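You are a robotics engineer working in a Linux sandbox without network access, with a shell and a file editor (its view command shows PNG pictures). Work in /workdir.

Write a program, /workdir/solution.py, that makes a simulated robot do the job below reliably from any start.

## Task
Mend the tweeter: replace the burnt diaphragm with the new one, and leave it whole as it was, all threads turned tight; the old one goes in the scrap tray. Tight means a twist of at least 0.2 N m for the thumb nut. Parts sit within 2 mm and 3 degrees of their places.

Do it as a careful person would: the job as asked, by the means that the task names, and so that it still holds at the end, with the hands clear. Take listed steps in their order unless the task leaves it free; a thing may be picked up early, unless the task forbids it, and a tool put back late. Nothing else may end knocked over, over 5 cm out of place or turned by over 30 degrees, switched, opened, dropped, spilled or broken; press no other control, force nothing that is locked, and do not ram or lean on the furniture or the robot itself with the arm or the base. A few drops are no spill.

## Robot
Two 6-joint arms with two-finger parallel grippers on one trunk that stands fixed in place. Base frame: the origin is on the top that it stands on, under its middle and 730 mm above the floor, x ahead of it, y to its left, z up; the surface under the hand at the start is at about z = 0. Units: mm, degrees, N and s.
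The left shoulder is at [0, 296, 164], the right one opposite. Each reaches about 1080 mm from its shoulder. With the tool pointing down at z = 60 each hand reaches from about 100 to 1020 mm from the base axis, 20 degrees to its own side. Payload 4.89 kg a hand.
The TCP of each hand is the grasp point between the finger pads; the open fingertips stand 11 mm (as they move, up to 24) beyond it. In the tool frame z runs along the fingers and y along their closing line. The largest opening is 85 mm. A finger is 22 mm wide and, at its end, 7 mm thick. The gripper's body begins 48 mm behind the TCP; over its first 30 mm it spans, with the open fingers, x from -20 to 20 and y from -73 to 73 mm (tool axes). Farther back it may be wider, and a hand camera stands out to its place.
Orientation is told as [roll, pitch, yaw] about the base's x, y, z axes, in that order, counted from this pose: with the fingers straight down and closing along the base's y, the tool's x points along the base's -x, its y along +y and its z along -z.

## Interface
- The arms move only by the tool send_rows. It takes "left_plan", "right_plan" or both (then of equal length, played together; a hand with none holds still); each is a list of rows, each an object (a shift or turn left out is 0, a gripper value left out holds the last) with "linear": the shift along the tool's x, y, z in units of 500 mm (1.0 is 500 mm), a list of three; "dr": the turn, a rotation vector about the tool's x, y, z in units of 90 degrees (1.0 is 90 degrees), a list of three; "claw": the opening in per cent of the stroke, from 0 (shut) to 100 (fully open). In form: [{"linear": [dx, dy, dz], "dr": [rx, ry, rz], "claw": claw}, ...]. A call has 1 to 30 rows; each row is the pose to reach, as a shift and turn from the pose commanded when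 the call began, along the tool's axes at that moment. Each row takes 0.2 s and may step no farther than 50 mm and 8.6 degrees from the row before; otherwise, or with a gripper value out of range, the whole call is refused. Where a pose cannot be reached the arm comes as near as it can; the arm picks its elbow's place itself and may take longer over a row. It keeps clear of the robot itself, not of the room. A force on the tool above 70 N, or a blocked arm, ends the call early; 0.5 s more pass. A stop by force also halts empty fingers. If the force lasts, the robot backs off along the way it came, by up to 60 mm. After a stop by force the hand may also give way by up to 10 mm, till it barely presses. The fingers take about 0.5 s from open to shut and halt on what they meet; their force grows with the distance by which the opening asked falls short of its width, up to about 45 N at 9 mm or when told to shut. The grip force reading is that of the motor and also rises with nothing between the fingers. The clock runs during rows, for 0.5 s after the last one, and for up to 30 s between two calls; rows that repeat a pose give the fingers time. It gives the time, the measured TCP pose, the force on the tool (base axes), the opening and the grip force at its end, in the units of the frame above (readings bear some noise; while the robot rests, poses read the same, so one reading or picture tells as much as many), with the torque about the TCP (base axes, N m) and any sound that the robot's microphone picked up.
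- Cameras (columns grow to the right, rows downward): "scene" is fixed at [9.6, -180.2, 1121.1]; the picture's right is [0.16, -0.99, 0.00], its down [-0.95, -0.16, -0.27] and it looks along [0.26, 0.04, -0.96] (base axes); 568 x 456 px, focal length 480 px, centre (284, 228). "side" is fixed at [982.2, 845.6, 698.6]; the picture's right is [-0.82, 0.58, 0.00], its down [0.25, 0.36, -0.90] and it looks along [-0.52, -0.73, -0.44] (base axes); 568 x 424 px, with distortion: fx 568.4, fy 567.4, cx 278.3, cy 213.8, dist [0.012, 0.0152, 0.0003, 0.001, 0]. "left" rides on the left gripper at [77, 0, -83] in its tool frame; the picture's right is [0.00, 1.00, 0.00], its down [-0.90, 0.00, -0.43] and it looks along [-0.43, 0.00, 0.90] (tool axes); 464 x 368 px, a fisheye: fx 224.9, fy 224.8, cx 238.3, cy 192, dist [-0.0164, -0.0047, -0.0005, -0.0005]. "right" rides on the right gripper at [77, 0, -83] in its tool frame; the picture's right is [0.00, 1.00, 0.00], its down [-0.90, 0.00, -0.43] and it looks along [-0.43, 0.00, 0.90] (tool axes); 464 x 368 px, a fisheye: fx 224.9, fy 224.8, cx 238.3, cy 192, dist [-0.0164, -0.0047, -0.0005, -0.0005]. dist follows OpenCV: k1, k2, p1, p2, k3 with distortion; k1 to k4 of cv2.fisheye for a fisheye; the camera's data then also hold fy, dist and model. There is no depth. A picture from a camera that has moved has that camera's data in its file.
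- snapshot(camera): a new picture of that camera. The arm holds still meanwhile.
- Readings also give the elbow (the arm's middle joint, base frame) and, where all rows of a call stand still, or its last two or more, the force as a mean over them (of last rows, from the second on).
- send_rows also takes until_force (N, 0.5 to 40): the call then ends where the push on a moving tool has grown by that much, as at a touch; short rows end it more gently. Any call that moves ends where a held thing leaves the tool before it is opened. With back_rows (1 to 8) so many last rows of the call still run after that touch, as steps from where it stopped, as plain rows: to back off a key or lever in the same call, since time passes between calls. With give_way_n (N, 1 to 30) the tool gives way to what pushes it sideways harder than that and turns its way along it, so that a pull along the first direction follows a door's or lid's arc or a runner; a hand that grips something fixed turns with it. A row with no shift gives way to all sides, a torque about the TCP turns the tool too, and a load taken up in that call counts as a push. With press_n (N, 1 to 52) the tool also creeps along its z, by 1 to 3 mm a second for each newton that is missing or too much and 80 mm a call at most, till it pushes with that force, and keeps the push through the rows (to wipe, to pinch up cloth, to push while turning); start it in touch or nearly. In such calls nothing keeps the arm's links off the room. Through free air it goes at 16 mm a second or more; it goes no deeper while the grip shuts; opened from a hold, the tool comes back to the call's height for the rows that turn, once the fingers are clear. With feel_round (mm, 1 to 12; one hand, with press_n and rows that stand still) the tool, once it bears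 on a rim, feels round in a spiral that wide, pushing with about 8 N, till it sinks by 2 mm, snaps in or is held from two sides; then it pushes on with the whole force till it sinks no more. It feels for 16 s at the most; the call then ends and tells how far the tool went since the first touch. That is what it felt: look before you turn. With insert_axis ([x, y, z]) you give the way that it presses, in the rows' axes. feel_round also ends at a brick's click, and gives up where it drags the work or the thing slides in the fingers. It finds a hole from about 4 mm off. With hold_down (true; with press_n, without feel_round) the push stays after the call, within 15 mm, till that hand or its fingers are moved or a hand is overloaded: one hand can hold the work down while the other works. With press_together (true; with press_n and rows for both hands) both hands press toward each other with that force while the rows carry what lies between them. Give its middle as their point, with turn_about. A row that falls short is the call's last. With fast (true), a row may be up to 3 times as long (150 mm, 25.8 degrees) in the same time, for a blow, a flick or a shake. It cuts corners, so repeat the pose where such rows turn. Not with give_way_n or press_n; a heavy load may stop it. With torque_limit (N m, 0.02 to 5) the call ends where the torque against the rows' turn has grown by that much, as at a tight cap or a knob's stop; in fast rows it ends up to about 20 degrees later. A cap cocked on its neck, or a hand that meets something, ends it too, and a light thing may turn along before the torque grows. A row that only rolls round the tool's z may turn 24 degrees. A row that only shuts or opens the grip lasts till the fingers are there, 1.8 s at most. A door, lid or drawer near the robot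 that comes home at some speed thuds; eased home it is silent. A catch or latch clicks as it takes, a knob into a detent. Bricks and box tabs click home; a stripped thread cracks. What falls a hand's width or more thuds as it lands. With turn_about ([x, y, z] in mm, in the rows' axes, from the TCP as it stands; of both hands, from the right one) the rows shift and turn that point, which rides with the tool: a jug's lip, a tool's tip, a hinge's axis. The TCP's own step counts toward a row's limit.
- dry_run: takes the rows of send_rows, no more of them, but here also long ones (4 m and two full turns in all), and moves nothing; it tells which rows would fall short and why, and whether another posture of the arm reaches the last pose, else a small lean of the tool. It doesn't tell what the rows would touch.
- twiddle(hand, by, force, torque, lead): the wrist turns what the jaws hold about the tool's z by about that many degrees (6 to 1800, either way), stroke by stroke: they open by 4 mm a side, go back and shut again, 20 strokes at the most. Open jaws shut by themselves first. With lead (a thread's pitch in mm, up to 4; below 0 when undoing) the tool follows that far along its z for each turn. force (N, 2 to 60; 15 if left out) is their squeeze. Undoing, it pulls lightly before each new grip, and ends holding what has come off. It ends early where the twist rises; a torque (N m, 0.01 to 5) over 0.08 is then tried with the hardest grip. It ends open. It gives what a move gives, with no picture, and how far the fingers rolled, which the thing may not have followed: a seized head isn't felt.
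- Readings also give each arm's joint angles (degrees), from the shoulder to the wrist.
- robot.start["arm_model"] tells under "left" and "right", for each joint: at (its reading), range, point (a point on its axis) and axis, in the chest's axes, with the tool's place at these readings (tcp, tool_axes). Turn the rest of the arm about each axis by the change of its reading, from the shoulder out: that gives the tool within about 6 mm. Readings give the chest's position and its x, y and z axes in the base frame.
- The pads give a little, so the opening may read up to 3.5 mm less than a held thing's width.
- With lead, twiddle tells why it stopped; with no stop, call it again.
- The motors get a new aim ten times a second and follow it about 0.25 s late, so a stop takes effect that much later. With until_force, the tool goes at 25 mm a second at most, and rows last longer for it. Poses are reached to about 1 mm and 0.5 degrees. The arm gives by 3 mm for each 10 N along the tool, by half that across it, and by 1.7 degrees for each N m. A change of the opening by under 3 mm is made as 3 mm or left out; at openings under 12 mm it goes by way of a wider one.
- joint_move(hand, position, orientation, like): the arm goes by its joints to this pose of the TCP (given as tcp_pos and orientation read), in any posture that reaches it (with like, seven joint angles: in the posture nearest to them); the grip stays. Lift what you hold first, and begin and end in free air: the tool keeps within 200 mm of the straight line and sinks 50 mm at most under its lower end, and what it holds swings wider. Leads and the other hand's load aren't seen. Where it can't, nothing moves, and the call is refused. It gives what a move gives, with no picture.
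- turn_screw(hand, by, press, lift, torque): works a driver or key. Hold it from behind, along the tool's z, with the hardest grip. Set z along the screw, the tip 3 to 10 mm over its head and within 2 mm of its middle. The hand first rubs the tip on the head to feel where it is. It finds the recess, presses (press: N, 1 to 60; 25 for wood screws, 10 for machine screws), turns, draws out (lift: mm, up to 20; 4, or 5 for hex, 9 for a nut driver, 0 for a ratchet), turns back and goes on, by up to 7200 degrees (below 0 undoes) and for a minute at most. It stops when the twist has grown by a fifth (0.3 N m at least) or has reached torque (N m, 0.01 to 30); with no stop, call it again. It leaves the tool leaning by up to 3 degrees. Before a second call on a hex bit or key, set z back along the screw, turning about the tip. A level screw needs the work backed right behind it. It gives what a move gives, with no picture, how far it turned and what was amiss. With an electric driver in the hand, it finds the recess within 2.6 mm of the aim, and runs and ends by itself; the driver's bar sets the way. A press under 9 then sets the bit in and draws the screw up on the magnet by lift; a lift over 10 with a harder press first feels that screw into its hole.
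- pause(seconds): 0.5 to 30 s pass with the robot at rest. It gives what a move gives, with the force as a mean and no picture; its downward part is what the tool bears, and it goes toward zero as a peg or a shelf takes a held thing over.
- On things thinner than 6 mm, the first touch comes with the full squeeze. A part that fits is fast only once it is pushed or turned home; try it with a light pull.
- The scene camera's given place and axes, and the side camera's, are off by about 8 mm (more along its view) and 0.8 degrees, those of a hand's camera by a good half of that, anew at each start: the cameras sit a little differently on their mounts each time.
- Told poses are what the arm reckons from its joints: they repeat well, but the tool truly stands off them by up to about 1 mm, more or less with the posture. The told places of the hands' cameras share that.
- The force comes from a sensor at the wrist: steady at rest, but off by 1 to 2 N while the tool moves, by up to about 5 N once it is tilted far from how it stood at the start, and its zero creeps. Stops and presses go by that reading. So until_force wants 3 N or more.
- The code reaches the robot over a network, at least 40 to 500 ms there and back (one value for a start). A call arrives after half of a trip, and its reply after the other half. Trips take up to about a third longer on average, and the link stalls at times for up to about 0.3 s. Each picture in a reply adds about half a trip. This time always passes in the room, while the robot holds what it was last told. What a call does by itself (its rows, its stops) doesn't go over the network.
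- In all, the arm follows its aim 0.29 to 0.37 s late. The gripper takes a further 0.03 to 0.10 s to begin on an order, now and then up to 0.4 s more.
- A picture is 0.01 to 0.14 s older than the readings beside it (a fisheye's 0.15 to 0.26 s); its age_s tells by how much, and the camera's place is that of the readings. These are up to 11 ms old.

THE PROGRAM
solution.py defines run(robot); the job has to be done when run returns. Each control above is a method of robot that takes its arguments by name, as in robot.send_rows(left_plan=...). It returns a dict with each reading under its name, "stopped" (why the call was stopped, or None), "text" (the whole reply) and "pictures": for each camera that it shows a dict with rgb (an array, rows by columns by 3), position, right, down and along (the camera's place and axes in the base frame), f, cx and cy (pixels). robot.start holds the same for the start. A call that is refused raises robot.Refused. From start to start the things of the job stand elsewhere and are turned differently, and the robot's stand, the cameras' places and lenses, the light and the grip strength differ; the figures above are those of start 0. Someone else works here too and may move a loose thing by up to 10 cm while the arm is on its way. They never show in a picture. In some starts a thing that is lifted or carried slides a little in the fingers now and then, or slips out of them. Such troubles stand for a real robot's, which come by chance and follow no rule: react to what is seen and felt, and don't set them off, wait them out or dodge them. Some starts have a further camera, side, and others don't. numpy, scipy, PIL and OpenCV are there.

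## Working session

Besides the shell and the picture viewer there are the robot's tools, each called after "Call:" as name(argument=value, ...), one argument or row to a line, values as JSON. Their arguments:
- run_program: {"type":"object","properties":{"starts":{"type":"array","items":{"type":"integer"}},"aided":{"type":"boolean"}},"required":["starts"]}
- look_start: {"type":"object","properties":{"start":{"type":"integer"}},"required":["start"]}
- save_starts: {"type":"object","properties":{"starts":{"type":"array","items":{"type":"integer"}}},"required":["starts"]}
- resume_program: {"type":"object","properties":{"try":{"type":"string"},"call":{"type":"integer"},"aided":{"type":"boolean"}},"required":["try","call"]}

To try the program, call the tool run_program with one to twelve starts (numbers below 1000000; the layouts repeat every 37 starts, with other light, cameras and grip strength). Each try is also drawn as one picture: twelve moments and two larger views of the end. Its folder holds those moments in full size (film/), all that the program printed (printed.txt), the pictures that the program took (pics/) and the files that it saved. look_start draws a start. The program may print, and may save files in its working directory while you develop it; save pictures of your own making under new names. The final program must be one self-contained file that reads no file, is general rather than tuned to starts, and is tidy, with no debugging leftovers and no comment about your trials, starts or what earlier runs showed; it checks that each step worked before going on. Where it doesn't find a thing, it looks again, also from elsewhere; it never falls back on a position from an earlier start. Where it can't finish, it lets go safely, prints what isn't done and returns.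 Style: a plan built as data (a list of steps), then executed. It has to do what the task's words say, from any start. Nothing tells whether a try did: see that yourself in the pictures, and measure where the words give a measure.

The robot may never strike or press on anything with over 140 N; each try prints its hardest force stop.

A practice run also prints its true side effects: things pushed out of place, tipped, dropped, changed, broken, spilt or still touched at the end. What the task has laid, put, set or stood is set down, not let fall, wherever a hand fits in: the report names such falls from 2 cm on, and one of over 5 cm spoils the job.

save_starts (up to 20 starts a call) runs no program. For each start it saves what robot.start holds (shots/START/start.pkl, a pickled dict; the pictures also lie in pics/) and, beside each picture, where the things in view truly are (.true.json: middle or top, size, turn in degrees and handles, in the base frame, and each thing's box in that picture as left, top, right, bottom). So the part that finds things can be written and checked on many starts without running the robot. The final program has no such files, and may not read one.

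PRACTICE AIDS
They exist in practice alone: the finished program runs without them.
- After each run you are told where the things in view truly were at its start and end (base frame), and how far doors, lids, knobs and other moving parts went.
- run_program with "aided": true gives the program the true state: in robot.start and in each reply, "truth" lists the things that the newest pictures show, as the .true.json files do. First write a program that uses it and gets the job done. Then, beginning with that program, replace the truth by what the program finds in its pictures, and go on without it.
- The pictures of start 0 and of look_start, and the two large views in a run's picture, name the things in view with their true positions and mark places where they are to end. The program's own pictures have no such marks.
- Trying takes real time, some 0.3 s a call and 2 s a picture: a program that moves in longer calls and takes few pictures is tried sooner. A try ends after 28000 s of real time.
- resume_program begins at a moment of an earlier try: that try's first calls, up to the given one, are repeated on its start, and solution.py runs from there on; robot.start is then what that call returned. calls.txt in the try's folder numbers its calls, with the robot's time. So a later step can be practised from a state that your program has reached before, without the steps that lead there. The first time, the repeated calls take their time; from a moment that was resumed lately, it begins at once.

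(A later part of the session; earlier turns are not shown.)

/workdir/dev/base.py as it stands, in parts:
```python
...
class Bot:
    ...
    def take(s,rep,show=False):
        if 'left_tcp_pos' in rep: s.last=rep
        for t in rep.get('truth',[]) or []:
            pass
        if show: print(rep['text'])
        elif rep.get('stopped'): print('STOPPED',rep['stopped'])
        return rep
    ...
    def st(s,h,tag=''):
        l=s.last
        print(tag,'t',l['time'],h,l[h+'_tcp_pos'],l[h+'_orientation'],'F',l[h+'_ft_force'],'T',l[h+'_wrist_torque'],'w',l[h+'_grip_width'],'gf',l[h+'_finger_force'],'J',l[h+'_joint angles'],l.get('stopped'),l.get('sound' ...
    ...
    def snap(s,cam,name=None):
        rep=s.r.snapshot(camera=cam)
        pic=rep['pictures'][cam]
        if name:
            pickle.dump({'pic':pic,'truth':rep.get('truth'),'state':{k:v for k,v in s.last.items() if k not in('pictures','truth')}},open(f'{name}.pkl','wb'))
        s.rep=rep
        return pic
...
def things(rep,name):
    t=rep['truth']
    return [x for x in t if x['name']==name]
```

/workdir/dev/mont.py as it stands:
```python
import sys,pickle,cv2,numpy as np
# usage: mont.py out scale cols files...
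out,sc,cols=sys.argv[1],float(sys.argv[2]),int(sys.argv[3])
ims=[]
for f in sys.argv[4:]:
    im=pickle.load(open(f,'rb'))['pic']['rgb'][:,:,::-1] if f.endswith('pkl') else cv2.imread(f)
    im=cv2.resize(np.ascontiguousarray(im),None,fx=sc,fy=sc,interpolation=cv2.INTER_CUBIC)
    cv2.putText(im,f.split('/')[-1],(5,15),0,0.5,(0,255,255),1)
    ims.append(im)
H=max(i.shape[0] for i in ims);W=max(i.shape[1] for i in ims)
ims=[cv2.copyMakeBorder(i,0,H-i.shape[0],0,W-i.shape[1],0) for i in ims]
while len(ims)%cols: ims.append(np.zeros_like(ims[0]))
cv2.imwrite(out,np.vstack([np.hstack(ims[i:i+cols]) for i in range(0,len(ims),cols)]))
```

```bash
cd /workdir; R=runs/004_start0; grep -v "^right_\|^chest\|elbow" $R/printed.txt | cut -c1-400; python3 dev/mont.py v/a.png 2 2 $R/s0.pkl $R/s1.pkl $R/n1.pkl $R/n2.pkl $R/n3.pkl $R/n5.pkl
```

```text
 t 1.8 left [400.3, 0.0, 330.2] [0.0, -0.1, 0.0] F [1.0, 0.0, 0.6] T [0.0, 0.12, 0.03] w 85.1 gf 0.0 J [36.7, 4.3, 0.0, 88.1, 92.4, 90.1, 36.7] None 
 t 4.9 left [349.3, 50.1, 249.6] [0.1, 0.0, -90.1] F [0.5, -0.3, 0.3] T [0.0, 0.03, 0.04] w 85.1 gf 0.1 J [35.4, -4.1, 0.0, 108.3, 104.4, 90.1, -54.7] None 
 t 6.9 left [243.6, -20.5, 232.0] [-0.2, -39.8, -109.6] F [0.6, 0.2, 0.0] T [-0.04, 0.09, -0.02] w 85.1 gf 0.0 J [30.5, -13.1, 0.0, 129.6, 125.2, 51.0, -76.1] None 
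 t 8.2 left [236.6, -37.0, 163.6] [0.0, -40.3, -110.2] F [0.4, 0.0, 0.2] T [0.0, 0.03, 0.0] w 85.1 gf 0.1 J [33.0, -4.1, 0.0, 135.3, 141.8, 50.9, -73.4] None 
 t 11.7 left [253.5, -126.8, 189.9] [0.1, 0.1, -90.0] F [0.1, 0.2, 0.3] T [-0.03, 0.02, 0.03] w 45.2 gf 0.0 J [57.2, 13.6, 0.0, 98.1, 111.7, 90.2, -32.8] None 
 t 13.0 left [252.1, -126.2, 139.9] [0.1, 0.0, -90.1] F [0.2, 0.1, 0.4] T [-0.02, 0.02, 0.03] w 45.2 gf 0.0 J [57.3, 16.4, 0.0, 102.5, 119.0, 90.1, -32.8] None 
 t 14.1 left [253.3, -126.0, 122.3] [0.1, 0.0, -90.1] F [-0.1, -0.2, 0.7] T [-0.02, -0.03, 0.01] w 45.2 gf 0.1 J [57.2, 17.7, 0.0, 103.9, 121.6, 90.1, -32.9] None 
time: 40.0
left_tcp_pos: [253.3, -126.2, 122.9]
left_orientation: [-0.3, 0.1, 90.2]
left_ft_force: [-0.2, 0.3, 0.7]
left_mean force: [-0.08, 0.17, 0.42]
left_wrist_torque: [-0.05, -0.03, 0.05]
left_grip_width: 38.0
left_finger_force: 0.2
left_joint angles: [57.2, 17.6, 0.0, 103.9, 121.7, 90.2, 147.5]
fingers rolled: -360.0
strokes: 3
 t 40.0 left [253.3, -126.2, 122.9] [-0.3, 0.1, 90.2] F [-0.2, 0.3, 0.7] T [-0.05, -0.03, 0.05] w 38.0 gf 0.2 J [57.2, 17.6, 0.0, 103.9, 121.7, 90.2, 147.5] None 
[{'name': 'tweeter magnet', 'centre': [210.0, -111.0, 45.0], 'size': [127.0, 127.0, 89.0], 'yaw': -108.0, 'tilt': 0, 'foot_top_z': [0.0, 89.0]}, {'name': 'diaphragm', 'centre': [395.0, 188.0, 15.0], 'size': [58.0, 58.0, 23.0], 'yaw': -91.0, 'tilt': 0, 'foot_top_z': [4.0, 27.0]}, {'name': 'back cover', 'centre': [210.0, -111.0, 73.0], 'size': [120.0, 120.0, 49.0], 'yaw': -108.0, 'tilt': 0, 'foot_to
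time: 104.3
left_tcp_pos: [253.4, -125.2, 125.0]
left_orientation: [0.8, -0.4, 90.1]
left_ft_force: [0.3, -0.1, 0.3]
left_mean force: [0.18, -0.23, 0.06]
left_wrist_torque: [-0.02, 0.0, 0.02]
left_grip_width: 38.0
left_finger_force: 0.1
left_joint angles: [56.9, 17.7, 0.0, 103.1, 120.0, 89.6, 147.0]
fingers rolled: -720.0
strokes: 5
 t 104.3 left [253.4, -125.2, 125.0] [0.8, -0.4, 90.1] F [0.3, -0.1, 0.3] T [-0.02, 0.0, 0.02] w 38.0 gf 0.1 J [56.9, 17.7, 0.0, 103.1, 120.0, 89.6, 147.0] None 
[{'name': 'thumb nut', 'centre': [253.0, -126.0, 99.0], 'size': [26.0, 26.0, 34.0], 'yaw': -107.0, 'tilt': 0, 'foot_top_z': [82.0, 116.0]}, {'name': 'thumb nut', 'centre': [200.0, -66.0, 96.0], 'size': [26.0, 26.0, 34.0], 'yaw': -108.0, 'tilt': 0, 'foot_top_z': [79.0, 113.0]}, {'name': 'thumb nut', 'centre': [175.0, -142.0, 96.0], 'size': [26.0, 26.0, 34.0], 'yaw': -108.0, 'tilt': 0, 'foot_top_z':
time: 169.2
left_tcp_pos: [253.5, -125.6, 126.9]
left_orientation: [0.5, -0.2, 89.8]
left_ft_force: [-0.1, -0.2, 0.2]
left_mean force: [-0.03, -0.21, 0.28]
left_wrist_torque: [0.03, -0.03, 0.02]
left_grip_width: 38.3
left_finger_force: 0.1
left_joint angles: [56.9, 17.4, 0.0, 103.2, 120.2, 89.7, 146.7]
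fingers rolled: -720.0
strokes: 5
 t 169.2 left [253.5, -125.6, 126.9] [0.5, -0.2, 89.8] F [-0.1, -0.2, 0.2] T [0.03, -0.03, 0.02] w 38.3 gf 0.1 J [56.9, 17.4, 0.0, 103.2, 120.2, 89.7, 146.7] None 
[{'name': 'thumb nut', 'centre': [253.0, -125.0, 101.0], 'size': [26.0, 26.0, 34.0], 'yaw': -104.0, 'tilt': 0, 'foot_top_z': [84.0, 118.0]}, {'name': 'thumb nut', 'centre': [200.0, -66.0, 96.0], 'size': [26.0, 26.0, 34.0], 'yaw': -108.0, 'tilt': 0, 'foot_top_z': [79.0, 113.0]}, {'name': 'thumb nut', 'centre': [175.0, -142.0, 96.0], 'size': [26.0, 26.0, 34.0], 'yaw': -108.0, 'tilt': 0, 'foot_top_z'
```

View /workdir/v/a.png

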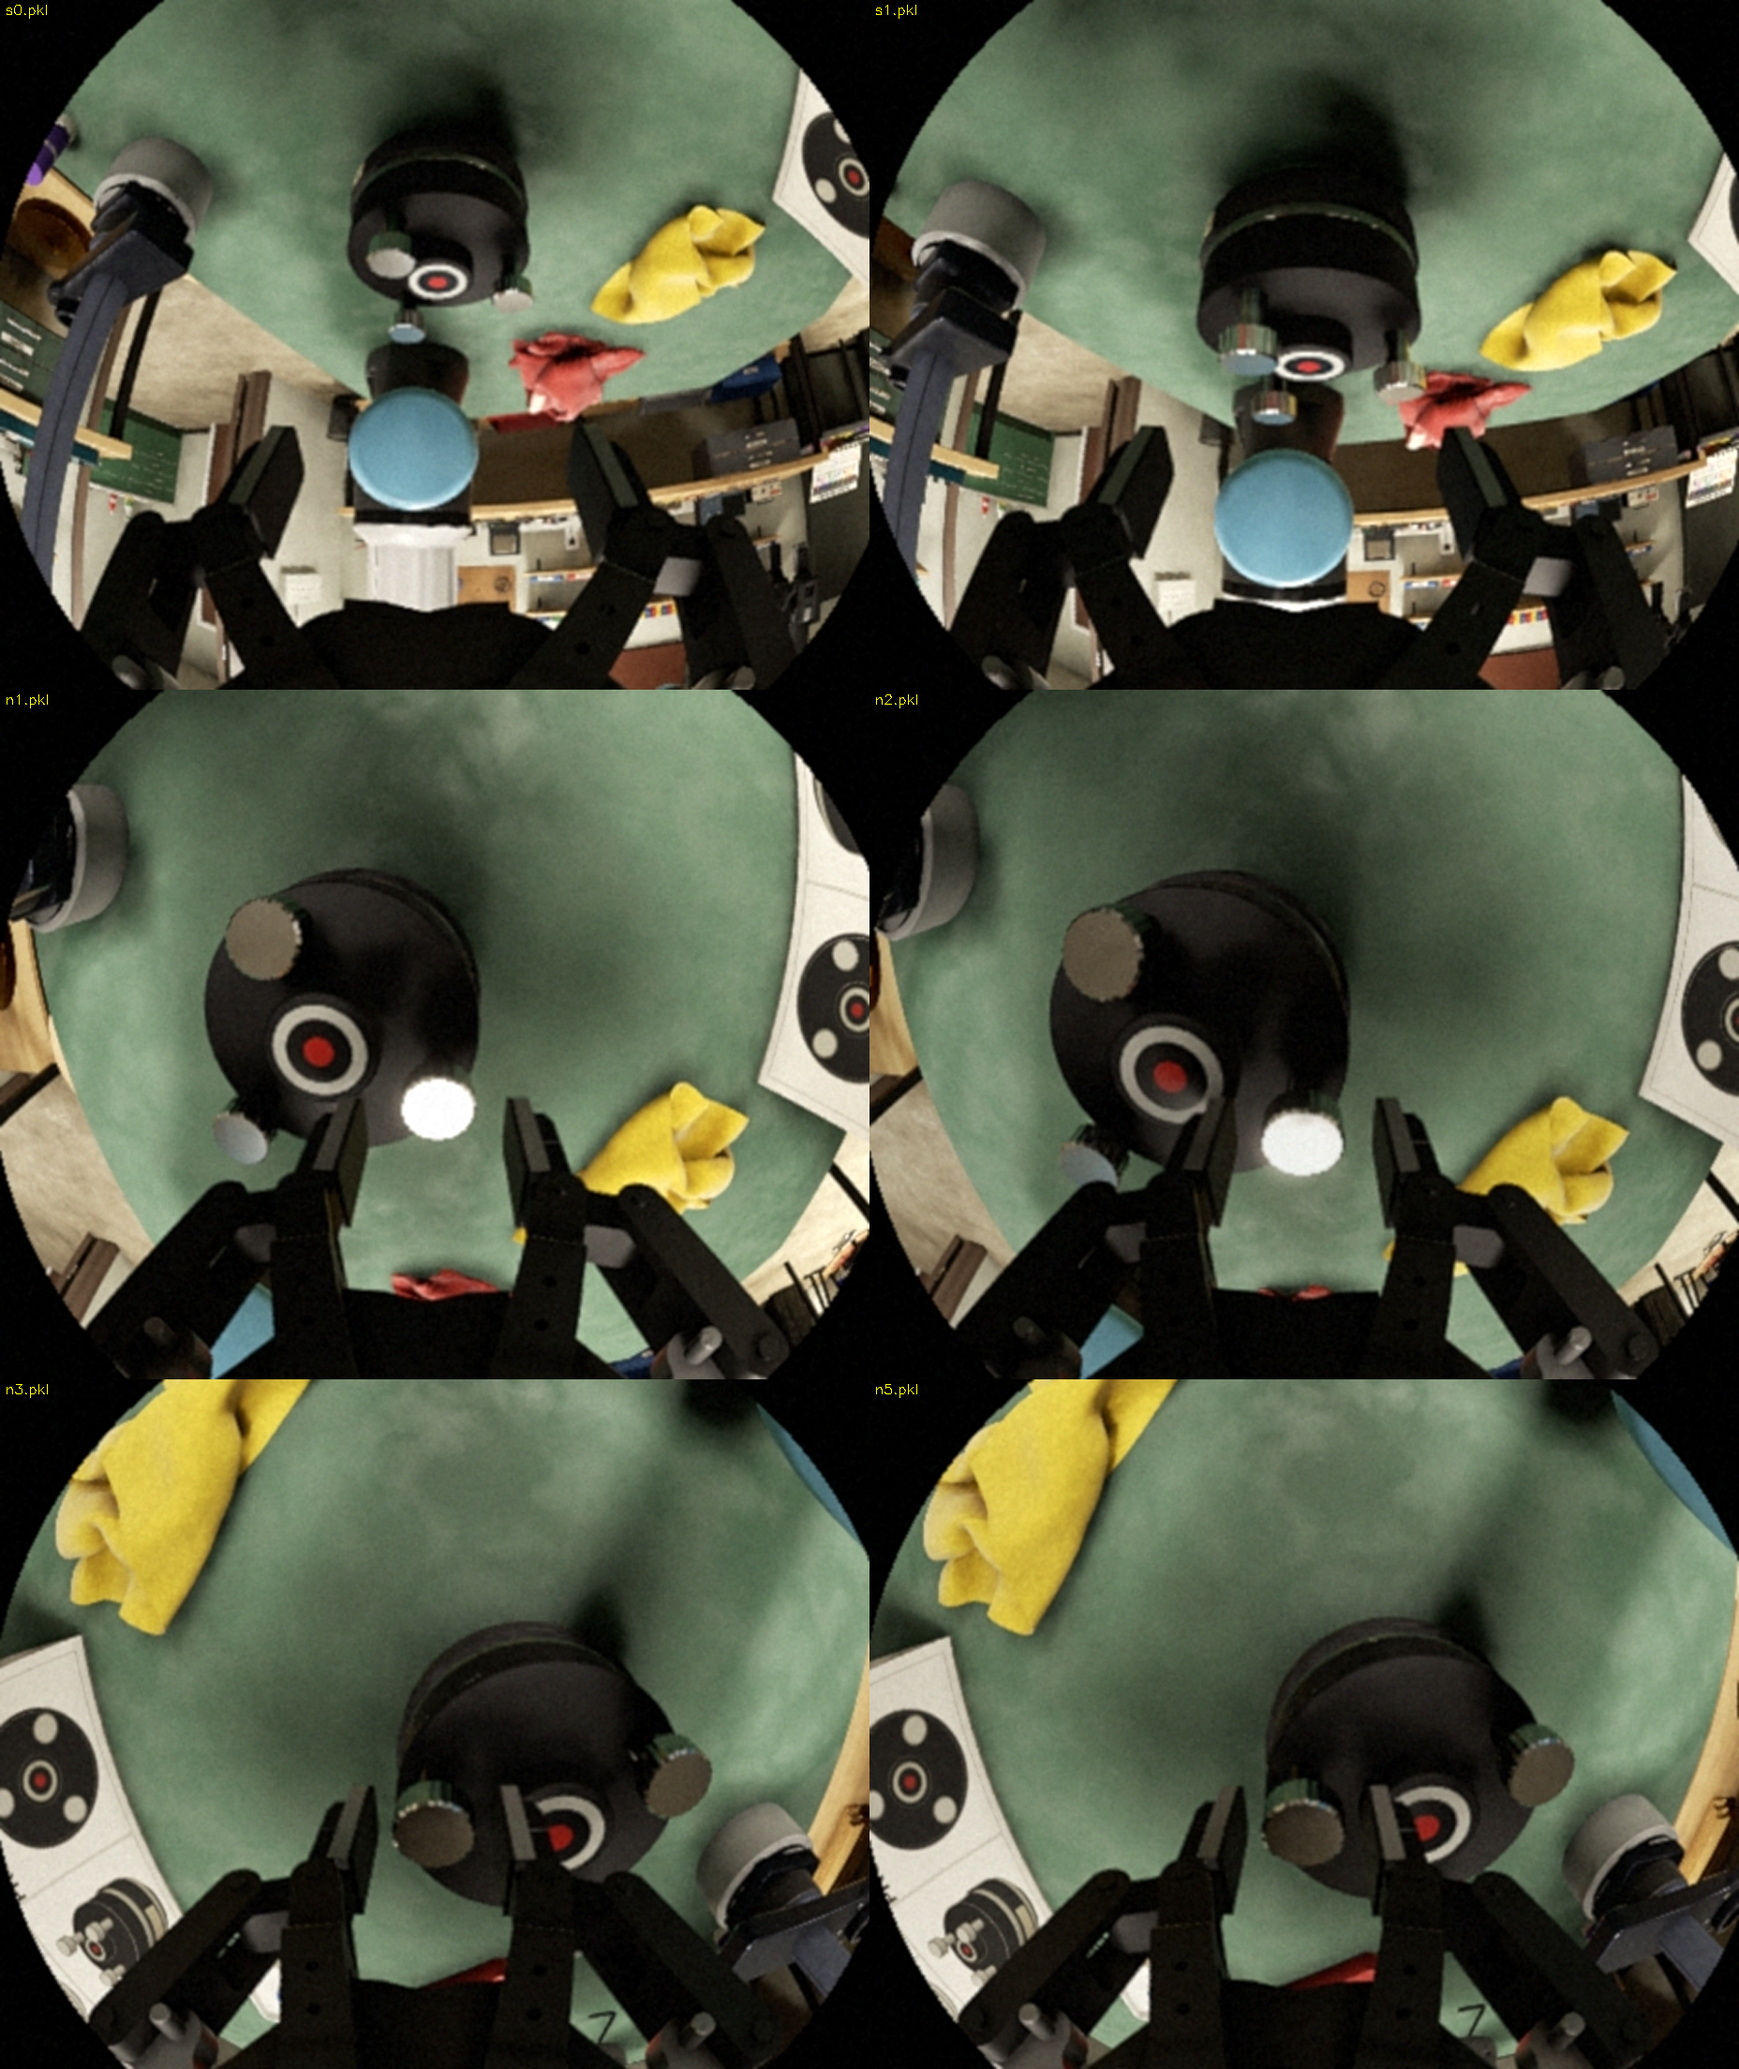

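```bash
cd /workdir; cat runs/004_start0/calls.txt | tail -3; cat > dev/e3.py <<'E'
def run(robot):
    b=Bot(robot)
    h='left'
    t=time.time()
    rep=b.take(robot.twiddle(hand=h,by=-1800,force=30,lead=-1.0),True); b.st(h); b.snap(h,f'n6')
    print('real',time.time()-t)
    print(things(b.rep,'thumb nut'))
    print({k:v for k,v in rep.items() if k not in('text','truth') and not k.startswith('right')})
E
cat dev/base.py dev/e3.py > solution.py
```

```text
17 104.4 s snapshot
18 169.2 s twiddle
19 169.3 s snapshot
```

Call:
resume_program(
  try="004_start0",
  call=19,
  aided=true,
)

```text
start 0: the program ran to its end; ended at 241 s after 2 calls; force stops 0; side effects: none; picture: runs/005_start0/film.png
truly, at the start (base frame, mm): tweeter magnet middle [210.0, -111.0, 45.0], turned -108.0 degrees; diaphragm middle [395.0, 188.0, 15.0], turned -91.0 degrees; back cover middle [210.0, -111.0, 73.0], turned -108.0 degrees; thumb nut middle [253.0, -126.0, 96.0], turned -108.0 degrees; thumb nut middle [200.0, -66.0, 96.0], turned -108.0 degrees; thumb nut middle [175.0, -142.0, 96.0], turned -108.0 degrees; scrap top [216.0, 189.0, 4.0], turned -53.0 degrees; tweeter leaflet middle [594.0, 27.0, 133.0], turned -89.0 degrees; white spares tray middle [395.0, 188.0, 8.0], turned -91.0 degrees; duster middle [411.0, -269.0, 17.0], its own corners [[500.0, -216.0, 1.0], [453.0, -267.0, 1.0], [425.0, -354.0, 2.0], [423.0, -280.0, 47.0]], 30% lying open; red band t-shirt middle [268.0, -488.0, 27.0], its own corners (two of the hem, then the upper outer ends) [[188.0, -450.0, 2.0], [296.0, -590.0, 2.0], [317.0, -529.0, 25.0], [260.0, -394.0, 1.0]], the middle of its top edge [347.0, -509.0, 2.0], 21% lying open
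truly, at the end (base frame, mm): tweeter magnet middle [209.0, -111.0, 45.0], turned -107.0 degrees; diaphragm middle [395.0, 188.0, 15.0], turned -91.0 degrees; back cover middle [209.0, -111.0, 73.0], turned -107.0 degrees; thumb nut middle [253.0, -125.0, 102.0], turned 118.0 degrees; thumb nut middle [199.0, -66.0, 96.0], turned -107.0 degrees; thumb nut middle [176.0, -142.0, 96.0], turned -107.0 degrees; scrap top [216.0, 189.0, 4.0], turned -53.0 degrees; duster middle [411.0, -269.0, 17.0], its own corners [[500.0, -216.0, 1.0], [453.0, -267.0, 1.0], [425.0, -354.0, 2.0], [423.0, -280.0, 47.0]], 30% lying open; scrap tray middle [216.0, 189.0, 12.0], turned -53.0 degrees; white spares tray middle [395.0, 188.0, 8.0], turned -91.0 degrees; tweeter leaflet middle [594.0, 27.0, 133.0], turned -89.0 degrees; red band t-shirt middle [268.0, -488.0, 27.0], its own corners (two of the hem, then the upper outer ends) [[188.0, -450.0, 2.0], [296.0, -590.0, 2.0], [317.0, -529.0, 25.0], [260.0, -394.0, 1.0]], the middle of its top edge [347.0, -509.0, 2.0], 21% lying open; string wax stick middle [-35.0, 110.0, 28.0], turned 163.0 degrees
time: 241.1
left_tcp_pos: [254.4, -125.5, 128.9]
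left_orientation: [-0.1, 0.7, -24.7]
left_ft_force: [-0.1, -0.2, 0.5]
left_mean force: [-0.17, -0.1, 0.27]
left_wrist_torque: [-0.01, -0.03, 0.04]
left_grip_width: 38.3
left_finger_force: 0.1
left_joint angles: [56.8, 17.4, 0.0, 102.9, 119.7, 89.6, 32.1]
left_elbow: [122.9, 310.1, 570.1]
right_tcp_pos: [565.5, -491.8, 324.4]
right_orientation: [0.0, 0.0, 0.0]
right_ft_force: [-0.2, 0.5, -0.2]
right_mean force: [-0.34, 0.45, -0.14]
right_wrist_torque: [-0.07, -0.02, 0.01]
right_grip_width: 85.1
right_finger_force: 0.0
right_joint angles: [-23.3, 0.2, 0.0, 93.1, 93.3, 90.0, -23.3]
right_elbow: [63.8, -413.9, 588.9]
chest position: [0.1, -0.1, 164.0]
chest axes: [[1.0, 0.0, 0.0], [0.0, 1.0, 0.0], [0.0, 0.0, 1.0]]
fingers rolled: -597.0
strokes: 6
 t 241.1 left [254.4, -125.5, 128.9] [-0.1, 0.7, -24.7] F [-0.1, -0.2, 0.5] T [-0.01, -0.03, 0.04] w 38.3 gf 0.1 J [56.8, 17.4, 0.0, 102.9, 119.7, 89.6, 32.1] None 
real 154.02051639556885
[{'name': 'thumb nut', 'centre': [253.0, -125.0, 102.0], 'size': [26.0, 26.0, 34.0], 'yaw': 118.0, 'tilt': 0, 'foot_top_z': [85.0, 119.0]}, {'name': 'thumb nut', 'centre': [199.0, -66.0, 96.0], 'size': [26.0, 26.0, 34.0], 'yaw': -107.0, 'tilt': 0, 'foot_top_z': [79.0, 113.0]}, {'name': 'thumb nut', 'centre': [176.0, -142.0, 96.0], 'size': [26.0, 26.0, 34.0], 'yaw': -107.0, 'tilt': 0, 'foot_top_z': [79.0, 113.0]}]
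{'stopped': None, 'time': 241.1, 'left_tcp_pos': [254.4, -125.5, 128.9], 'left_orientation': [-0.1, 0.7, -24.7], 'left_ft_force': [-0.1, -0.2, 0.5], 'left_mean force': [-0.17, -0.1, 0.27], 'left_wrist_torque': [-0.01, -0.03, 0.04], 'left_grip_width': 38.3, 'left_finger_force': 0.1, 'left_joint angles': [56.8, 17.4, 0.0, 102.9, 119.7, 89.6, 32.1], 'left_elbow': [122.9, 310.1, 570.1], 'chest position': [0.1, -0.1, 164.0], 'chest axes': [[1.0, 0.0, 0.0], [0.0, 1.0, 0.0], [0.0, 0.0, 1.0]], 'fingers rolled': -597.0, 'strokes': 6, 'pictures': {}}
```

```bash
cd /workdir; cat > dev/base.py <<'E'
import numpy as np, cv2, pickle, json, time
from scipy.spatial.transform import Rotation as Rot
np.set_printoptions(precision=2,suppress=True,linewidth=200)
R0=np.diag([-1.,1.,-1.])
def rot(rpy): return Rot.from_euler('xyz',rpy,degrees=True).as_matrix()@R0
def down(yaw): return rot([0,0,yaw])
class Bot:
    def __init__(s,robot):
        s.r=robot; s.last=robot.start; s.t0=time.time()
        s.cmd={h:(s.p(h),s.R(h)) for h in('left','right')} if 'left_tcp_pos' in s.last else None
        if s.cmd is None:
            s.last=robot.pause(seconds=0.5); s.cmd={h:(s.p(h),s.R(h)) for h in('left','right')}
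    def take(s,rep,show=False):
        if 'left_tcp_pos' in rep: s.last=rep
        if show: print('\n'.join(l for l in rep['text'].split('\n') if not l.startswith(('right_','chest','left_elbow'))))
        elif rep.get('stopped'): print('STOPPED',rep['stopped'])
        return rep
    def p(s,h): return np.array(s.last[h+'_tcp_pos'],float)
    def R(s,h): return rot(s.last[h+'_orientation'])
    def f(s,h): return np.array(s.last[h+'_ft_force'],float)
    def sync(s,h): s.cmd[h]=(s.p(h),s.R(h))
    def st(s,h,tag=''):
        l=s.last; p,R=s.cmd[h]
        print(tag,'t',l['time'],'rt %.0f'%(time.time()-s.t0),l[h+'_tcp_pos'],l[h+'_orientation'],'err',s.p(h)-p,Rot.from_matrix(s.R(h)@R.T).as_rotvec(degrees=True),'F',l.get(h+'_mean force',l[h+'_ft_force']),'T',l[h+'_wrist_torque'],'w',l[h+'_grip_width'],'gf',l[h+'_finger_force'],'J6',l[h+'_joint angles'][-1],l.get('stopped') or '',l.get('sound',''))
    def send(s,h,poses,show=False,**kw):
        p0,Ra=s.cmd[h]; out=[]
        for p,R,claw in poses:
            d=Ra.T@(np.array(p,float)-p0); rv=Rot.from_matrix(Ra.T@R).as_rotvec(degrees=True)
            r={'linear':list(map(float,d/500)),'dr':list(map(float,rv/90))}
            if claw is not None: r['claw']=float(claw/85*100)
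            out.append(r)
        rep=s.take(s.r.send_rows(**{h+'_plan':out},**kw),show)
        s.cmd[h]=(np.array(poses[-1][0],float),poses[-1][1])
        if rep.get('stopped') or 'press_n' in kw: s.sync(h)
        return rep
    def move(s,h,p,R=None,step=45,claw=None,show=False,hold=0,**kw):
        p=np.array(p,float)
        p0,Ra=s.cmd[h]
        if R is None: R=Ra
        rv=Rot.from_matrix(Ra.T@R).as_rotvec(degrees=True)
        n=int(max(1,np.ceil(np.linalg.norm(p-p0)/step),np.ceil(np.linalg.norm(rv)/8.4)))
        poses=[(p0+(p-p0)*i/n,Ra@Rot.from_rotvec(rv*i/n,degrees=True).as_matrix(),claw) for i in range(1,n+1)]
        poses+=[poses[-1]]*hold
        for i in range(0,len(poses),30):
            rep=s.send(h,poses[i:i+30],show,**kw)
            if rep.get('stopped'): break
        return rep
    def grip(s,h,w,n=1,show=False):
        return s.take(s.r.send_rows(**{h+'_plan':[{'claw':float(w/85*100)}]*n}),show)
    def roll(s,h,ang,dz=0,step=24,show=False,**kw):
        n=int(np.ceil(abs(ang)/step-1e-9))
        rows=[{'linear':[0,0,dz*i/n/500],'dr':[0,0,ang*i/n/90]} for i in range(1,n+1)]
        rep=s.take(s.r.send_rows(**{h+'_plan':rows},**kw),show)
        p,R=s.cmd[h]
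        s.cmd[h]=(p+R[:,2]*dz,R@Rot.from_euler('z',ang,degrees=True).as_matrix())
        if rep.get('stopped') or 'press_n' in kw: s.sync(h)
        return rep
    def pause(s,t): return s.take(s.r.pause(seconds=t))
    def snap(s,cam,name=None):
        rep=s.r.snapshot(camera=cam)
        pic=rep['pictures'][cam]
        if name:
            pickle.dump({'pic':pic,'truth':rep.get('truth'),'state':{k:v for k,v in s.last.items() if k not in('pictures','truth')}},open(f'{name}.pkl','wb'))
        s.rep=rep
        return pic
CAM=np.array([77.,0,-83]); ALONG=np.array([-0.4297,0,0.9030])
def look_pose(target,dist,R):
    return np.array(target,float)-R@(CAM+dist*ALONG)
def things(rep,name):
    return [x for x in rep['truth'] if x['name']==name]
def brief(rep,*names):
    print('   TRUTH',[(x['name'],x['centre'],x['yaw'],x['tilt']) for x in rep['truth'] if any(n in x['name'] for n in names) and 'yaw' in x and 'centre' in x])
E
cat > dev/e4.py <<'E'
def run(robot):
    b=Bot(robot)
    print('wall',time.time())
    h='left'
    nuts=[np.array(t['centre']) for t in things(robot.start,'thumb nut')]
    n=nuts[0]
    b.move(h,[400,0,330],down(0)); b.st(h); b.pause(1); b.st(h,'pause')
    b.move(h,[n[0],n[1],190],down(0),claw=38); b.st(h); b.pause(1); b.st(h,'pause')
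    b.move(h,[n[0],n[1],150]); b.st(h); b.pause(1); b.st(h,'pause')
    for d in ([2,0,0],[0,2,0],[0,0,2],[-0.5,0,0],[0,-0.5,0],[0,0,0]):
        b.move(h,b.cmd[h][0]+d); b.st(h,str(d))
    b.roll(h,60); b.st(h,'roll60')
    b.roll(h,120,dz=0.3); b.st(h,'roll120 dz')
    for kw in (dict(step=72,fast=True),dict(step=25,fast=True),dict(step=24)):
        try:
            b.roll(h,-240,**kw); b.st(h,str(kw)); b.roll(h,240,**kw); b.st(h,str(kw))
        except robot.Refused as e: print('refused',kw,e)
    b.grip(h,34); b.st(h,'g34'); b.grip(h,18); b.st(h,'g18'); b.grip(h,0); b.st(h,'g0'); b.snap(h,'shut'); b.grip(h,26); b.st(h,'g26');b.snap(h,'g26')
    print('wall',time.time())
E
cat dev/base.py dev/e4.py > solution.py
```

```text
(no output)
```

Call:
run_program(
  starts=[0,1,2],
  aided=true,
)

```text
start 0: the program ran to its end; ended at 34 s after 25 calls; force stops 0; side effects: none; picture: runs/006_start0/film.png
truly, at the start (base frame, mm): tweeter magnet middle [210.0, -111.0, 45.0], turned -108.0 degrees; diaphragm middle [395.0, 188.0, 15.0], turned -91.0 degrees; back cover middle [210.0, -111.0, 73.0], turned -108.0 degrees; thumb nut middle [253.0, -126.0, 96.0], turned -108.0 degrees; thumb nut middle [200.0, -66.0, 96.0], turned -108.0 degrees; thumb nut middle [175.0, -142.0, 96.0], turned -108.0 degrees; scrap top [216.0, 189.0, 4.0], turned -53.0 degrees; tweeter leaflet middle [594.0, 27.0, 133.0], turned -89.0 degrees; white spares tray middle [395.0, 188.0, 8.0], turned -91.0 degrees; duster middle [411.0, -269.0, 17.0], its own corners [[500.0, -216.0, 1.0], [453.0, -267.0, 1.0], [425.0, -354.0, 2.0], [423.0, -280.0, 47.0]], 30% lying open; red band t-shirt middle [268.0, -488.0, 27.0], its own corners (two of the hem,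 then the upper outer ends) [[188.0, -450.0, 2.0], [296.0, -590.0, 2.0], [317.0, -529.0, 25.0], [260.0, -394.0, 1.0]], the middle of its top edge [347.0, -509.0, 2.0], 21% lying open
truly, at the end (base frame, mm): tweeter magnet middle [210.0, -111.0, 45.0], turned -108.0 degrees; diaphragm middle [395.0, 188.0, 15.0], turned -91.0 degrees; back cover middle [210.0, -111.0, 73.0], turned -108.0 degrees; thumb nut middle [253.0, -126.0, 96.0], turned -108.0 degrees; thumb nut middle [200.0, -66.0, 96.0], turned -108.0 degrees; thumb nut middle [175.0, -142.0, 96.0], turned -108.0 degrees; scrap top [216.0, 189.0, 4.0], turned -53.0 degrees; duster middle [411.0, -269.0, 17.0], its own corners [[500.0, -216.0, 1.0], [453.0, -267.0, 1.0], [425.0, -354.0, 2.0], [423.0, -280.0, 47.0]], 30% lying open; scrap tray middle [216.0, 189.0, 12.0], turned -53.0 degrees; tweeter leaflet middle [594.0, 27.0, 133.0], turned -89.0 degrees; white spares tray middle [395.0, 188.0, 8.0], turned -91.0 degrees; red band t-shirt middle [268.0, -488.0, 27.0], its own corners (two of the hem, then the upper outer ends) [[188.0, -450.0, 2.0], [296.0, -590.0, 2.0], [317.0, -529.0, 25.0], [260.0, -394.0, 1.0]], the middle of its top edge [347.0, -509.0, 2.0], 21% lying open; string wax stick middle [-35.0, 110.0, 28.0], turned 163.0 degrees
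, 0, 2] t 12.1 rt 13 [254.9, -123.6, 152.0] [-0.1, 0.0, 0.0] err [-0.1  0.4  0. ] [-0.1  0.   0. ] F [-0.2, -0.6, 0.3] T [0.07, -0.04, 0.03] w 38.0 gf 0.1 J6 56.9  
[-0.5, 0, 0] t 13.1 rt 14 [254.9, -123.6, 152.1] [-0.1, 0.0, 0.0] err [0.4 0.4 0.1] [-0.1  0.   0. ] F [-0.1, -0.5, 0.2] T [0.06, -0.03, 0.03] w 38.0 gf 0.1 J6 56.9  
[0, -0.5, 0] t 14.0 rt 15 [254.9, -124.7, 152.2] [-0.1, 0.0, 0.0] err [ 0.4 -0.2  0.2] [-0.1  0.   0. ] F [0.2, -0.2, 0.3] T [0.01, 0.02, 0.03] w 38.0 gf 0.0 J6 56.9  
[0, 0, 0] t 15.2 rt 16 [254.8, -124.7, 152.1] [-0.1, 0.0, 0.0] err [ 0.3 -0.2  0.1] [-0.1  0.   0. ] F [-0.03, -0.22, 0.29] T [0.04, -0.01, 0.02] w 38.0 gf 0.1 J6 56.9  
roll60 t 16.6 rt 18 [254.8, -124.6, 152.1] [-0.1, -0.1, -60.1] err [ 0.3 -0.1  0.1] [-0.14  0.04 -0.1 ] F [0.0, -0.3, -0.3] T [0.04, 0.01, 0.03] w 38.0 gf 0.0 J6 -3.2  
roll120 dz t 18.3 rt 20 [254.9, -124.8, 152.0] [-0.2, -0.2, 179.8] err [ 0.4 -0.3  0.3] [ 0.2  0.2 -0.2] F [0.0, 0.0, 0.3] T [0.0, -0.01, 0.02] w 38.0 gf 0.1 J6 -123.3  
refused {'step': 72, 'fast': True} row 1 steps farther than a row can; nothing moved
{'step': 25, 'fast': True} t 21.2 rt 23 [254.9, -124.6, 151.8] [0.0, -0.2, 60.0] err [ 0.4 -0.1  0.1] [ 0.17 -0.1  -0.  ] F [-0.2, -0.3, 0.4] T [0.01, -0.05, 0.0] w 38.0 gf 0.1 J6 117.0  
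{'step': 25, 'fast': True} t 23.9 rt 26 [254.8, -124.6, 151.3] [0.0, -0.2, -180.0] err [ 0.3 -0.1 -0.4] [-0.   0.2 -0. ] F [0.4, -0.6, 0.5] T [0.06, 0.03, 0.01] w 38.0 gf 0.0 J6 -123.1  
{'step': 24} t 26.7 rt 29 [254.9, -124.6, 151.8] [0.1, 0.0, 60.1] err [ 0.4 -0.1  0.1] [0.05 0.09 0.1 ] F [-0.1, -0.2, 0.3] T [0.03, -0.02, 0.04] w 38.0 gf 0.0 J6 117.0  
{'step': 24} t 29.5 rt 33 [254.9, -124.6, 151.8] [-0.1, -0.1, -179.9] err [ 0.4 -0.1  0.1] [0.1 0.1 0.1] F [0.2, -0.3, 0.4] T [0.05, 0.03, 0.01] w 38.0 gf 0.0 J6 -123.0  
g34 t 30.7 rt 34 [254.9, -124.6, 151.8] [-0.1, -0.1, 179.9] err [ 0.4 -0.1  0.1] [ 0.1  0.1 -0.1] F [0.1, -0.19, 0.25] T [0.06, 0.0, 0.01] w 34.0 gf 0.0 J6 -123.2  
g18 t 31.9 rt 35 [254.9, -124.6, 151.8] [-0.1, -0.1, 179.9] err [ 0.4 -0.1  0.1] [ 0.1  0.1 -0.1] F [0.11, -0.15, 0.26] T [-0.02, 0.04, 0.02] w 18.2 gf 0.0 J6 -123.2  
g0 t 33.0 rt 37 [254.9, -124.6, 151.8] [-0.1, -0.1, 179.9] err [ 0.4 -0.1  0.1] [ 0.1  0.1 -0.1] F [0.1, -0.19, 0.25] T [-0.02, 0.01, 0.01] w 0.0 gf 34.1 J6 -123.2  
g26 t 34.3 rt 40 [254.9, -124.6, 151.8] [-0.1, -0.1, 179.9] err [ 0.4 -0.1  0.1] [ 0.1  0.1 -0.1] F [0.13, -0.18, 0.24] T [0.04, 0.04, 0.01] w 26.1 gf 0.1 J6 -123.2  
wall 1798545179.151309

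start 1: the program ran to its end; ended at 34 s after 25 calls; force stops 0; side effects: none; picture: runs/006_start1/film.png
truly, at the start (base frame, mm): tweeter magnet middle [211.0, -103.0, 45.0], turned -72.0 degrees; diaphragm middle [401.0, 182.0, 15.0], turned -90.0 degrees; back cover middle [211.0, -103.0, 73.0], turned -72.0 degrees; thumb nut middle [254.0, -89.0, 96.0], turned -72.0 degrees; thumb nut middle [176.0, -72.0, 96.0], turned -72.0 degrees; thumb nut middle [201.0, -148.0, 96.0], turned -72.0 degrees; scrap top [245.0, 187.0, 4.0], turned -95.0 degrees; tweeter leaflet middle [594.0, 30.0, 133.0], turned -90.0 degrees; white spares tray middle [401.0, 182.0, 8.0], turned -90.0 degrees; scrap tray middle [245.0, 187.0, 12.0], turned -95.0 degrees; duster middle [411.0, -269.0, 17.0], its own corners [[500.0, -216.0, 1.0], [453.0, -267.0, 1.0], [425.0, -354.0, 2.0], [423.0, -280.0, 47.0]], 30% lying open
truly, at the end (base frame, mm): tweeter magnet middle [211.0, -103.0, 45.0], turned -72.0 degrees; diaphragm middle [401.0, 182.0, 15.0], turned -90.0 degrees; back cover middle [211.0, -103.0, 73.0], turned -72.0 degrees; thumb nut middle [254.0, -89.0, 96.0], turned -72.0 degrees; thumb nut middle [176.0, -72.0, 96.0], turned -72.0 degrees; thumb nut middle [201.0, -148.0, 96.0], turned -72.0 degrees; scrap top [245.0, 187.0, 4.0], turned -95.0 degrees; duster middle [411.0, -269.0, 17.0], its own corners [[500.0, -216.0, 1.0], [453.0, -267.0, 1.0], [425.0, -354.0, 2.0], [423.0, -280.0, 47.0]], 30% lying open; scrap tray middle [245.0, 187.0, 12.0], turned -95.0 degrees; white spares tray middle [401.0, 182.0, 8.0], turned -90.0 degrees; tweeter leaflet middle [594.0, 30.0, 133.0], turned -90.0 degrees; string wax stick middle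 [-35.0, 110.0, 28.0], turned 163.0 degrees; red band t-shirt middle [268.0, -488.0, 27.0], its own corners (two of the hem, then the upper outer ends) [[188.0, -450.0, 2.0], [296.0, -590.0, 2.0], [317.0, -529.0, 25.0], [260.0, -394.0, 1.0]], the middle of its top edge [347.0, -509.0, 2.0], 21% lying open; hex key middle [65.0, 290.0, 3.0], turned -86.0 degrees
.1 J6 54.5  
[0, 0, 2] t 12.0 rt 13 [256.0, -86.4, 151.9] [-0.1, 0.0, 0.0] err [ 0.   0.6 -0.1] [-0.1  0.   0. ] F [-0.2, 0.0, 0.0] T [-0.01, -0.05, 0.03] w 37.5 gf 0.1 J6 54.5  
[-0.5, 0, 0] t 12.9 rt 14 [255.0, -86.2, 151.9] [-0.1, 0.0, 0.0] err [-0.5  0.8 -0.1] [-0.1  0.   0. ] F [0.1, -0.6, 0.0] T [0.09, -0.01, 0.01] w 37.5 gf 0.0 J6 54.6  
[0, -0.5, 0] t 13.9 rt 15 [255.0, -87.1, 151.9] [-0.1, 0.0, 0.0] err [-0.5  0.4 -0.1] [-0.1  0.   0. ] F [-0.4, -1.1, 0.3] T [0.15, -0.07, 0.03] w 37.5 gf 0.2 J6 54.7  
[0, 0, 0] t 14.8 rt 16 [255.0, -87.1, 151.9] [-0.1, 0.0, 0.0] err [-0.5  0.4 -0.1] [-0.1  0.   0. ] F [-0.25, -0.95, 0.26] T [0.11, -0.05, 0.04] w 37.5 gf 0.1 J6 54.7  
roll60 t 16.1 rt 18 [254.9, -87.1, 151.7] [-0.2, 0.0, -60.2] err [-0.6  0.4 -0.3] [-0.1   0.17 -0.2 ] F [-0.3, -0.2, 0.6] T [0.03, -0.05, -0.01] w 37.5 gf 0.1 J6 -5.6  
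roll120 dz t 17.8 rt 20 [255.7, -86.6, 151.8] [-0.2, -0.2, 179.8] err [0.2 0.9 0.1] [ 0.2  0.2 -0.2] F [0.0, -0.9, 0.3] T [0.13, -0.03, 0.01] w 37.5 gf 0.0 J6 -125.6  
refused {'step': 72, 'fast': True} row 1 steps farther than a row can; nothing moved
{'step': 25, 'fast': True} t 20.6 rt 23 [255.5, -86.7, 151.4] [0.3, 0.0, 60.1] err [ 0.   0.8 -0.3] [0.15 0.26 0.1 ] F [0.0, -0.1, 0.3] T [0.03, 0.01, 0.01] w 37.5 gf 0.1 J6 114.7  
{'step': 25, 'fast': True} t 23.3 rt 26 [255.3, -86.6, 151.6] [0.0, -0.1, 179.9] err [-0.2  0.9 -0.1] [ 0.   0.1 -0.1] F [-0.1, 0.3, 0.6] T [-0.06, -0.03, 0.03] w 37.5 gf 0.0 J6 -125.5  
{'step': 24} t 26.0 rt 30 [255.3, -87.5, 151.4] [0.2, -0.1, 60.1] err [-0.2  0.  -0.3] [0.19 0.12 0.1 ] F [0.6, -0.2, -0.2] T [0.02, 0.07, 0.0] w 37.5 gf 0.0 J6 114.8  
{'step': 24} t 28.7 rt 33 [255.0, -87.3, 151.5] [0.0, -0.2, 179.8] err [-0.5  0.2 -0.2] [ 0.   0.2 -0.2] F [0.3, -0.1, -0.5] T [0.0, 0.05, 0.01] w 37.5 gf 0.0 J6 -125.5  
g34 t 30.3 rt 35 [254.9, -87.3, 151.4] [0.0, -0.2, 179.9] err [-0.6  0.2 -0.3] [ 0.   0.2 -0.1] F [0.35, -0.18, -0.27] T [0.01, 0.05, 0.0] w 33.5 gf 0.1 J6 -125.5  
g18 t 31.4 rt 37 [254.9, -87.3, 151.4] [0.0, -0.2, 179.9] err [-0.6  0.2 -0.3] [ 0.   0.2 -0.1] F [0.35, -0.19, -0.28] T [0.03, 0.06, 0.0] w 17.6 gf 0.1 J6 -125.5  
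g0 t 32.5 rt 38 [254.9, -87.3, 151.3] [0.0, -0.2, 179.9] err [-0.6  0.2 -0.4] [ 0.   0.2 -0.1] F [0.34, -0.19, -0.27] T [0.0, 0.06, 0.01] w 0.0 gf 38.0 J6 -125.5  
g26 t 33.8 rt 41 [255.9, -87.5, 151.3] [0.0, -0.2, 179.9] err [ 0.4  0.  -0.4] [ 0.   0.2 -0.1] F [0.41, -0.1, -0.34] T [-0.01, 0.08, 0.01] w 25.9 gf 0.0 J6 -125.5  
wall 1798545180.3862376

start 2: the program ran to its end; ended at 35 s after 25 calls; force stops 0; side effects: none; picture: runs/006_start2/film.png
truly, at the start (base frame, mm): tweeter magnet middle [208.0, -34.0, 45.0], turned -20.0 degrees; diaphragm middle [416.0, 185.0, 15.0], turned -89.0 degrees; back cover middle [208.0, -34.0, 73.0], turned -20.0 degrees; thumb nut middle [224.0, 9.0, 96.0], turned -20.0 degrees; thumb nut middle [163.0, -42.0, 96.0], turned -20.0 degrees; thumb nut middle [238.0, -70.0, 96.0], turned -20.0 degrees; scrap top [237.0, 197.0, 4.0], turned -72.0 degrees; tweeter leaflet middle [594.0, 30.0, 133.0], turned -90.0 degrees; duster middle [411.0, -269.0, 17.0], its own corners [[501.0, -216.0, 1.0], [453.0, -267.0, 1.0], [425.0, -354.0, 2.0], [424.0, -280.0, 47.0]], 30% lying open; white spares tray middle [416.0, 185.0, 8.0], turned -89.0 degrees; scrap tray middle [237.0, 197.0, 12.0], turned -72.0 degrees
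truly, at the end (base frame, mm): tweeter magnet middle [208.0, -34.0, 45.0], turned -20.0 degrees; diaphragm middle [416.0, 185.0, 15.0], turned -89.0 degrees; back cover middle [208.0, -34.0, 73.0], turned -20.0 degrees; thumb nut middle [224.0, 9.0, 96.0], turned -20.0 degrees; thumb nut middle [163.0, -42.0, 96.0], turned -20.0 degrees; thumb nut middle [238.0, -70.0, 96.0], turned -20.0 degrees; scrap top [237.0, 197.0, 4.0], turned -72.0 degrees; scrap tray middle [237.0, 197.0, 12.0], turned -72.0 degrees; white spares tray middle [416.0, 185.0, 8.0], turned -89.0 degrees; string wax stick middle [-35.0, 110.0, 28.0], turned 163.0 degrees; tweeter leaflet middle [594.0, 30.0, 133.0], turned -90.0 degrees; duster middle [411.0, -269.0, 17.0], its own corners [[501.0, -216.0, 1.0], [453.0, -267.0, 1.0], [425.0, -354.0, 2.0], [424.0, -280.0, 47.0]], 30% lying open; hex key middle [65.0, 290.0, 3.0], turned -86.0 degrees
.6  0.4] [0. 0. 0.] F [1.1, -0.2, 0.2] T [0.02, 0.14, 0.01] w 38.4 gf 0.0 J6 50.4  
[0, 0, 2] t 14.2 rt 15 [225.5, 10.5, 152.3] [0.0, 0.0, 0.0] err [-0.5 -0.5  0.3] [0. 0. 0.] F [1.1, -0.1, 0.1] T [0.01, 0.15, -0.01] w 38.4 gf 0.0 J6 50.4  
[-0.5, 0, 0] t 15.1 rt 16 [225.5, 10.5, 152.3] [0.0, 0.0, 0.0] err [ 0.  -0.5  0.3] [0. 0. 0.] F [1.1, -0.2, -0.2] T [0.03, 0.16, -0.02] w 38.4 gf 0.1 J6 50.4  
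[0, -0.5, 0] t 16.0 rt 17 [225.5, 10.5, 152.3] [0.0, 0.0, 0.0] err [0.  0.  0.3] [0. 0. 0.] F [1.3, -0.2, -0.4] T [0.02, 0.18, -0.01] w 38.4 gf 0.1 J6 50.4  
[0, 0, 0] t 16.9 rt 18 [225.5, 10.5, 152.3] [0.0, 0.0, 0.0] err [0.  0.  0.3] [0. 0. 0.] F [1.22, -0.18, -0.12] T [0.03, 0.13, -0.01] w 38.4 gf 0.0 J6 50.4  
roll60 t 18.2 rt 19 [225.5, 10.5, 152.2] [-0.1, 0.0, -60.2] err [0.  0.  0.2] [-0.05  0.09 -0.2 ] F [0.4, -0.2, 0.4] T [0.02, 0.06, -0.01] w 38.4 gf 0.0 J6 -10.0  
roll120 dz t 19.9 rt 21 [225.4, 10.4, 152.0] [-0.2, -0.1, 180.0] err [-0.1 -0.1  0.3] [ 0.2  0.1 -0. ] F [0.9, -0.2, 0.0] T [0.02, 0.13, 0.0] w 38.4 gf 0.1 J6 -129.7  
refused {'step': 72, 'fast': True} row 1 steps farther than a row can; nothing moved
{'step': 25, 'fast': True} t 22.7 rt 25 [225.5, 10.4, 151.9] [0.0, -0.2, 60.3] err [ 0.  -0.1  0.2] [ 0.17 -0.1   0.3 ] F [0.7, 0.1, 0.3] T [-0.03, 0.1, 0.0] w 38.4 gf 0.2 J6 110.7  
{'step': 25, 'fast': True} t 25.4 rt 28 [225.4, 10.1, 151.5] [-0.1, 0.0, -180.0] err [-0.1 -0.4 -0.2] [ 0.1  0.  -0. ] F [1.7, 0.2, 0.2] T [-0.04, 0.24, 0.01] w 38.4 gf 0.0 J6 -129.6  
{'step': 24} t 28.1 rt 31 [225.4, 10.1, 151.3] [0.2, -0.2, 60.0] err [-0.1 -0.4 -0.4] [0.27 0.07 0.  ] F [1.8, 0.1, -1.6] T [-0.03, 0.26, 0.0] w 38.4 gf 0.1 J6 110.4  
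{'step': 24} t 30.8 rt 34 [225.5, 10.0, 151.3] [0.2, 0.2, 179.8] err [ 0.  -0.5 -0.4] [-0.2 -0.2 -0.2] F [1.2, 0.0, 0.2] T [0.0, 0.18, 0.0] w 38.4 gf 0.0 J6 -129.8  
g34 t 31.9 rt 36 [225.5, 10.0, 151.3] [0.2, 0.2, 179.9] err [ 0.  -0.5 -0.4] [-0.2 -0.2 -0.1] F [1.16, 0.11, 0.28] T [0.0, 0.16, 0.0] w 34.4 gf 0.1 J6 -129.7  
g18 t 33.0 rt 37 [225.5, 10.0, 151.2] [0.2, 0.2, 179.9] err [ 0.  -0.5 -0.5] [-0.2 -0.2 -0.1] F [1.18, 0.12, 0.29] T [0.02, 0.19, 0.0] w 18.5 gf 0.1 J6 -129.7  
g0 t 34.1 rt 38 [225.5, 10.0, 151.2] [0.2, 0.2, 179.9] err [ 0.  -0.5 -0.5] [-0.2 -0.2 -0.1] F [1.18, 0.12, 0.3] T [0.0, 0.2, 0.0] w 0.0 gf 31.6 J6 -129.7  
g26 t 35.3 rt 41 [225.5, 10.0, 151.2] [0.2, 0.2, 179.9] err [ 0.  -0.5 -0.5] [-0.2 -0.2 -0.1] F [1.18, 0.11, 0.33] T [0.0, 0.14, 0.01] w 26.0 gf 0.1 J6 -129.7  
wall 1798545179.0684261
```

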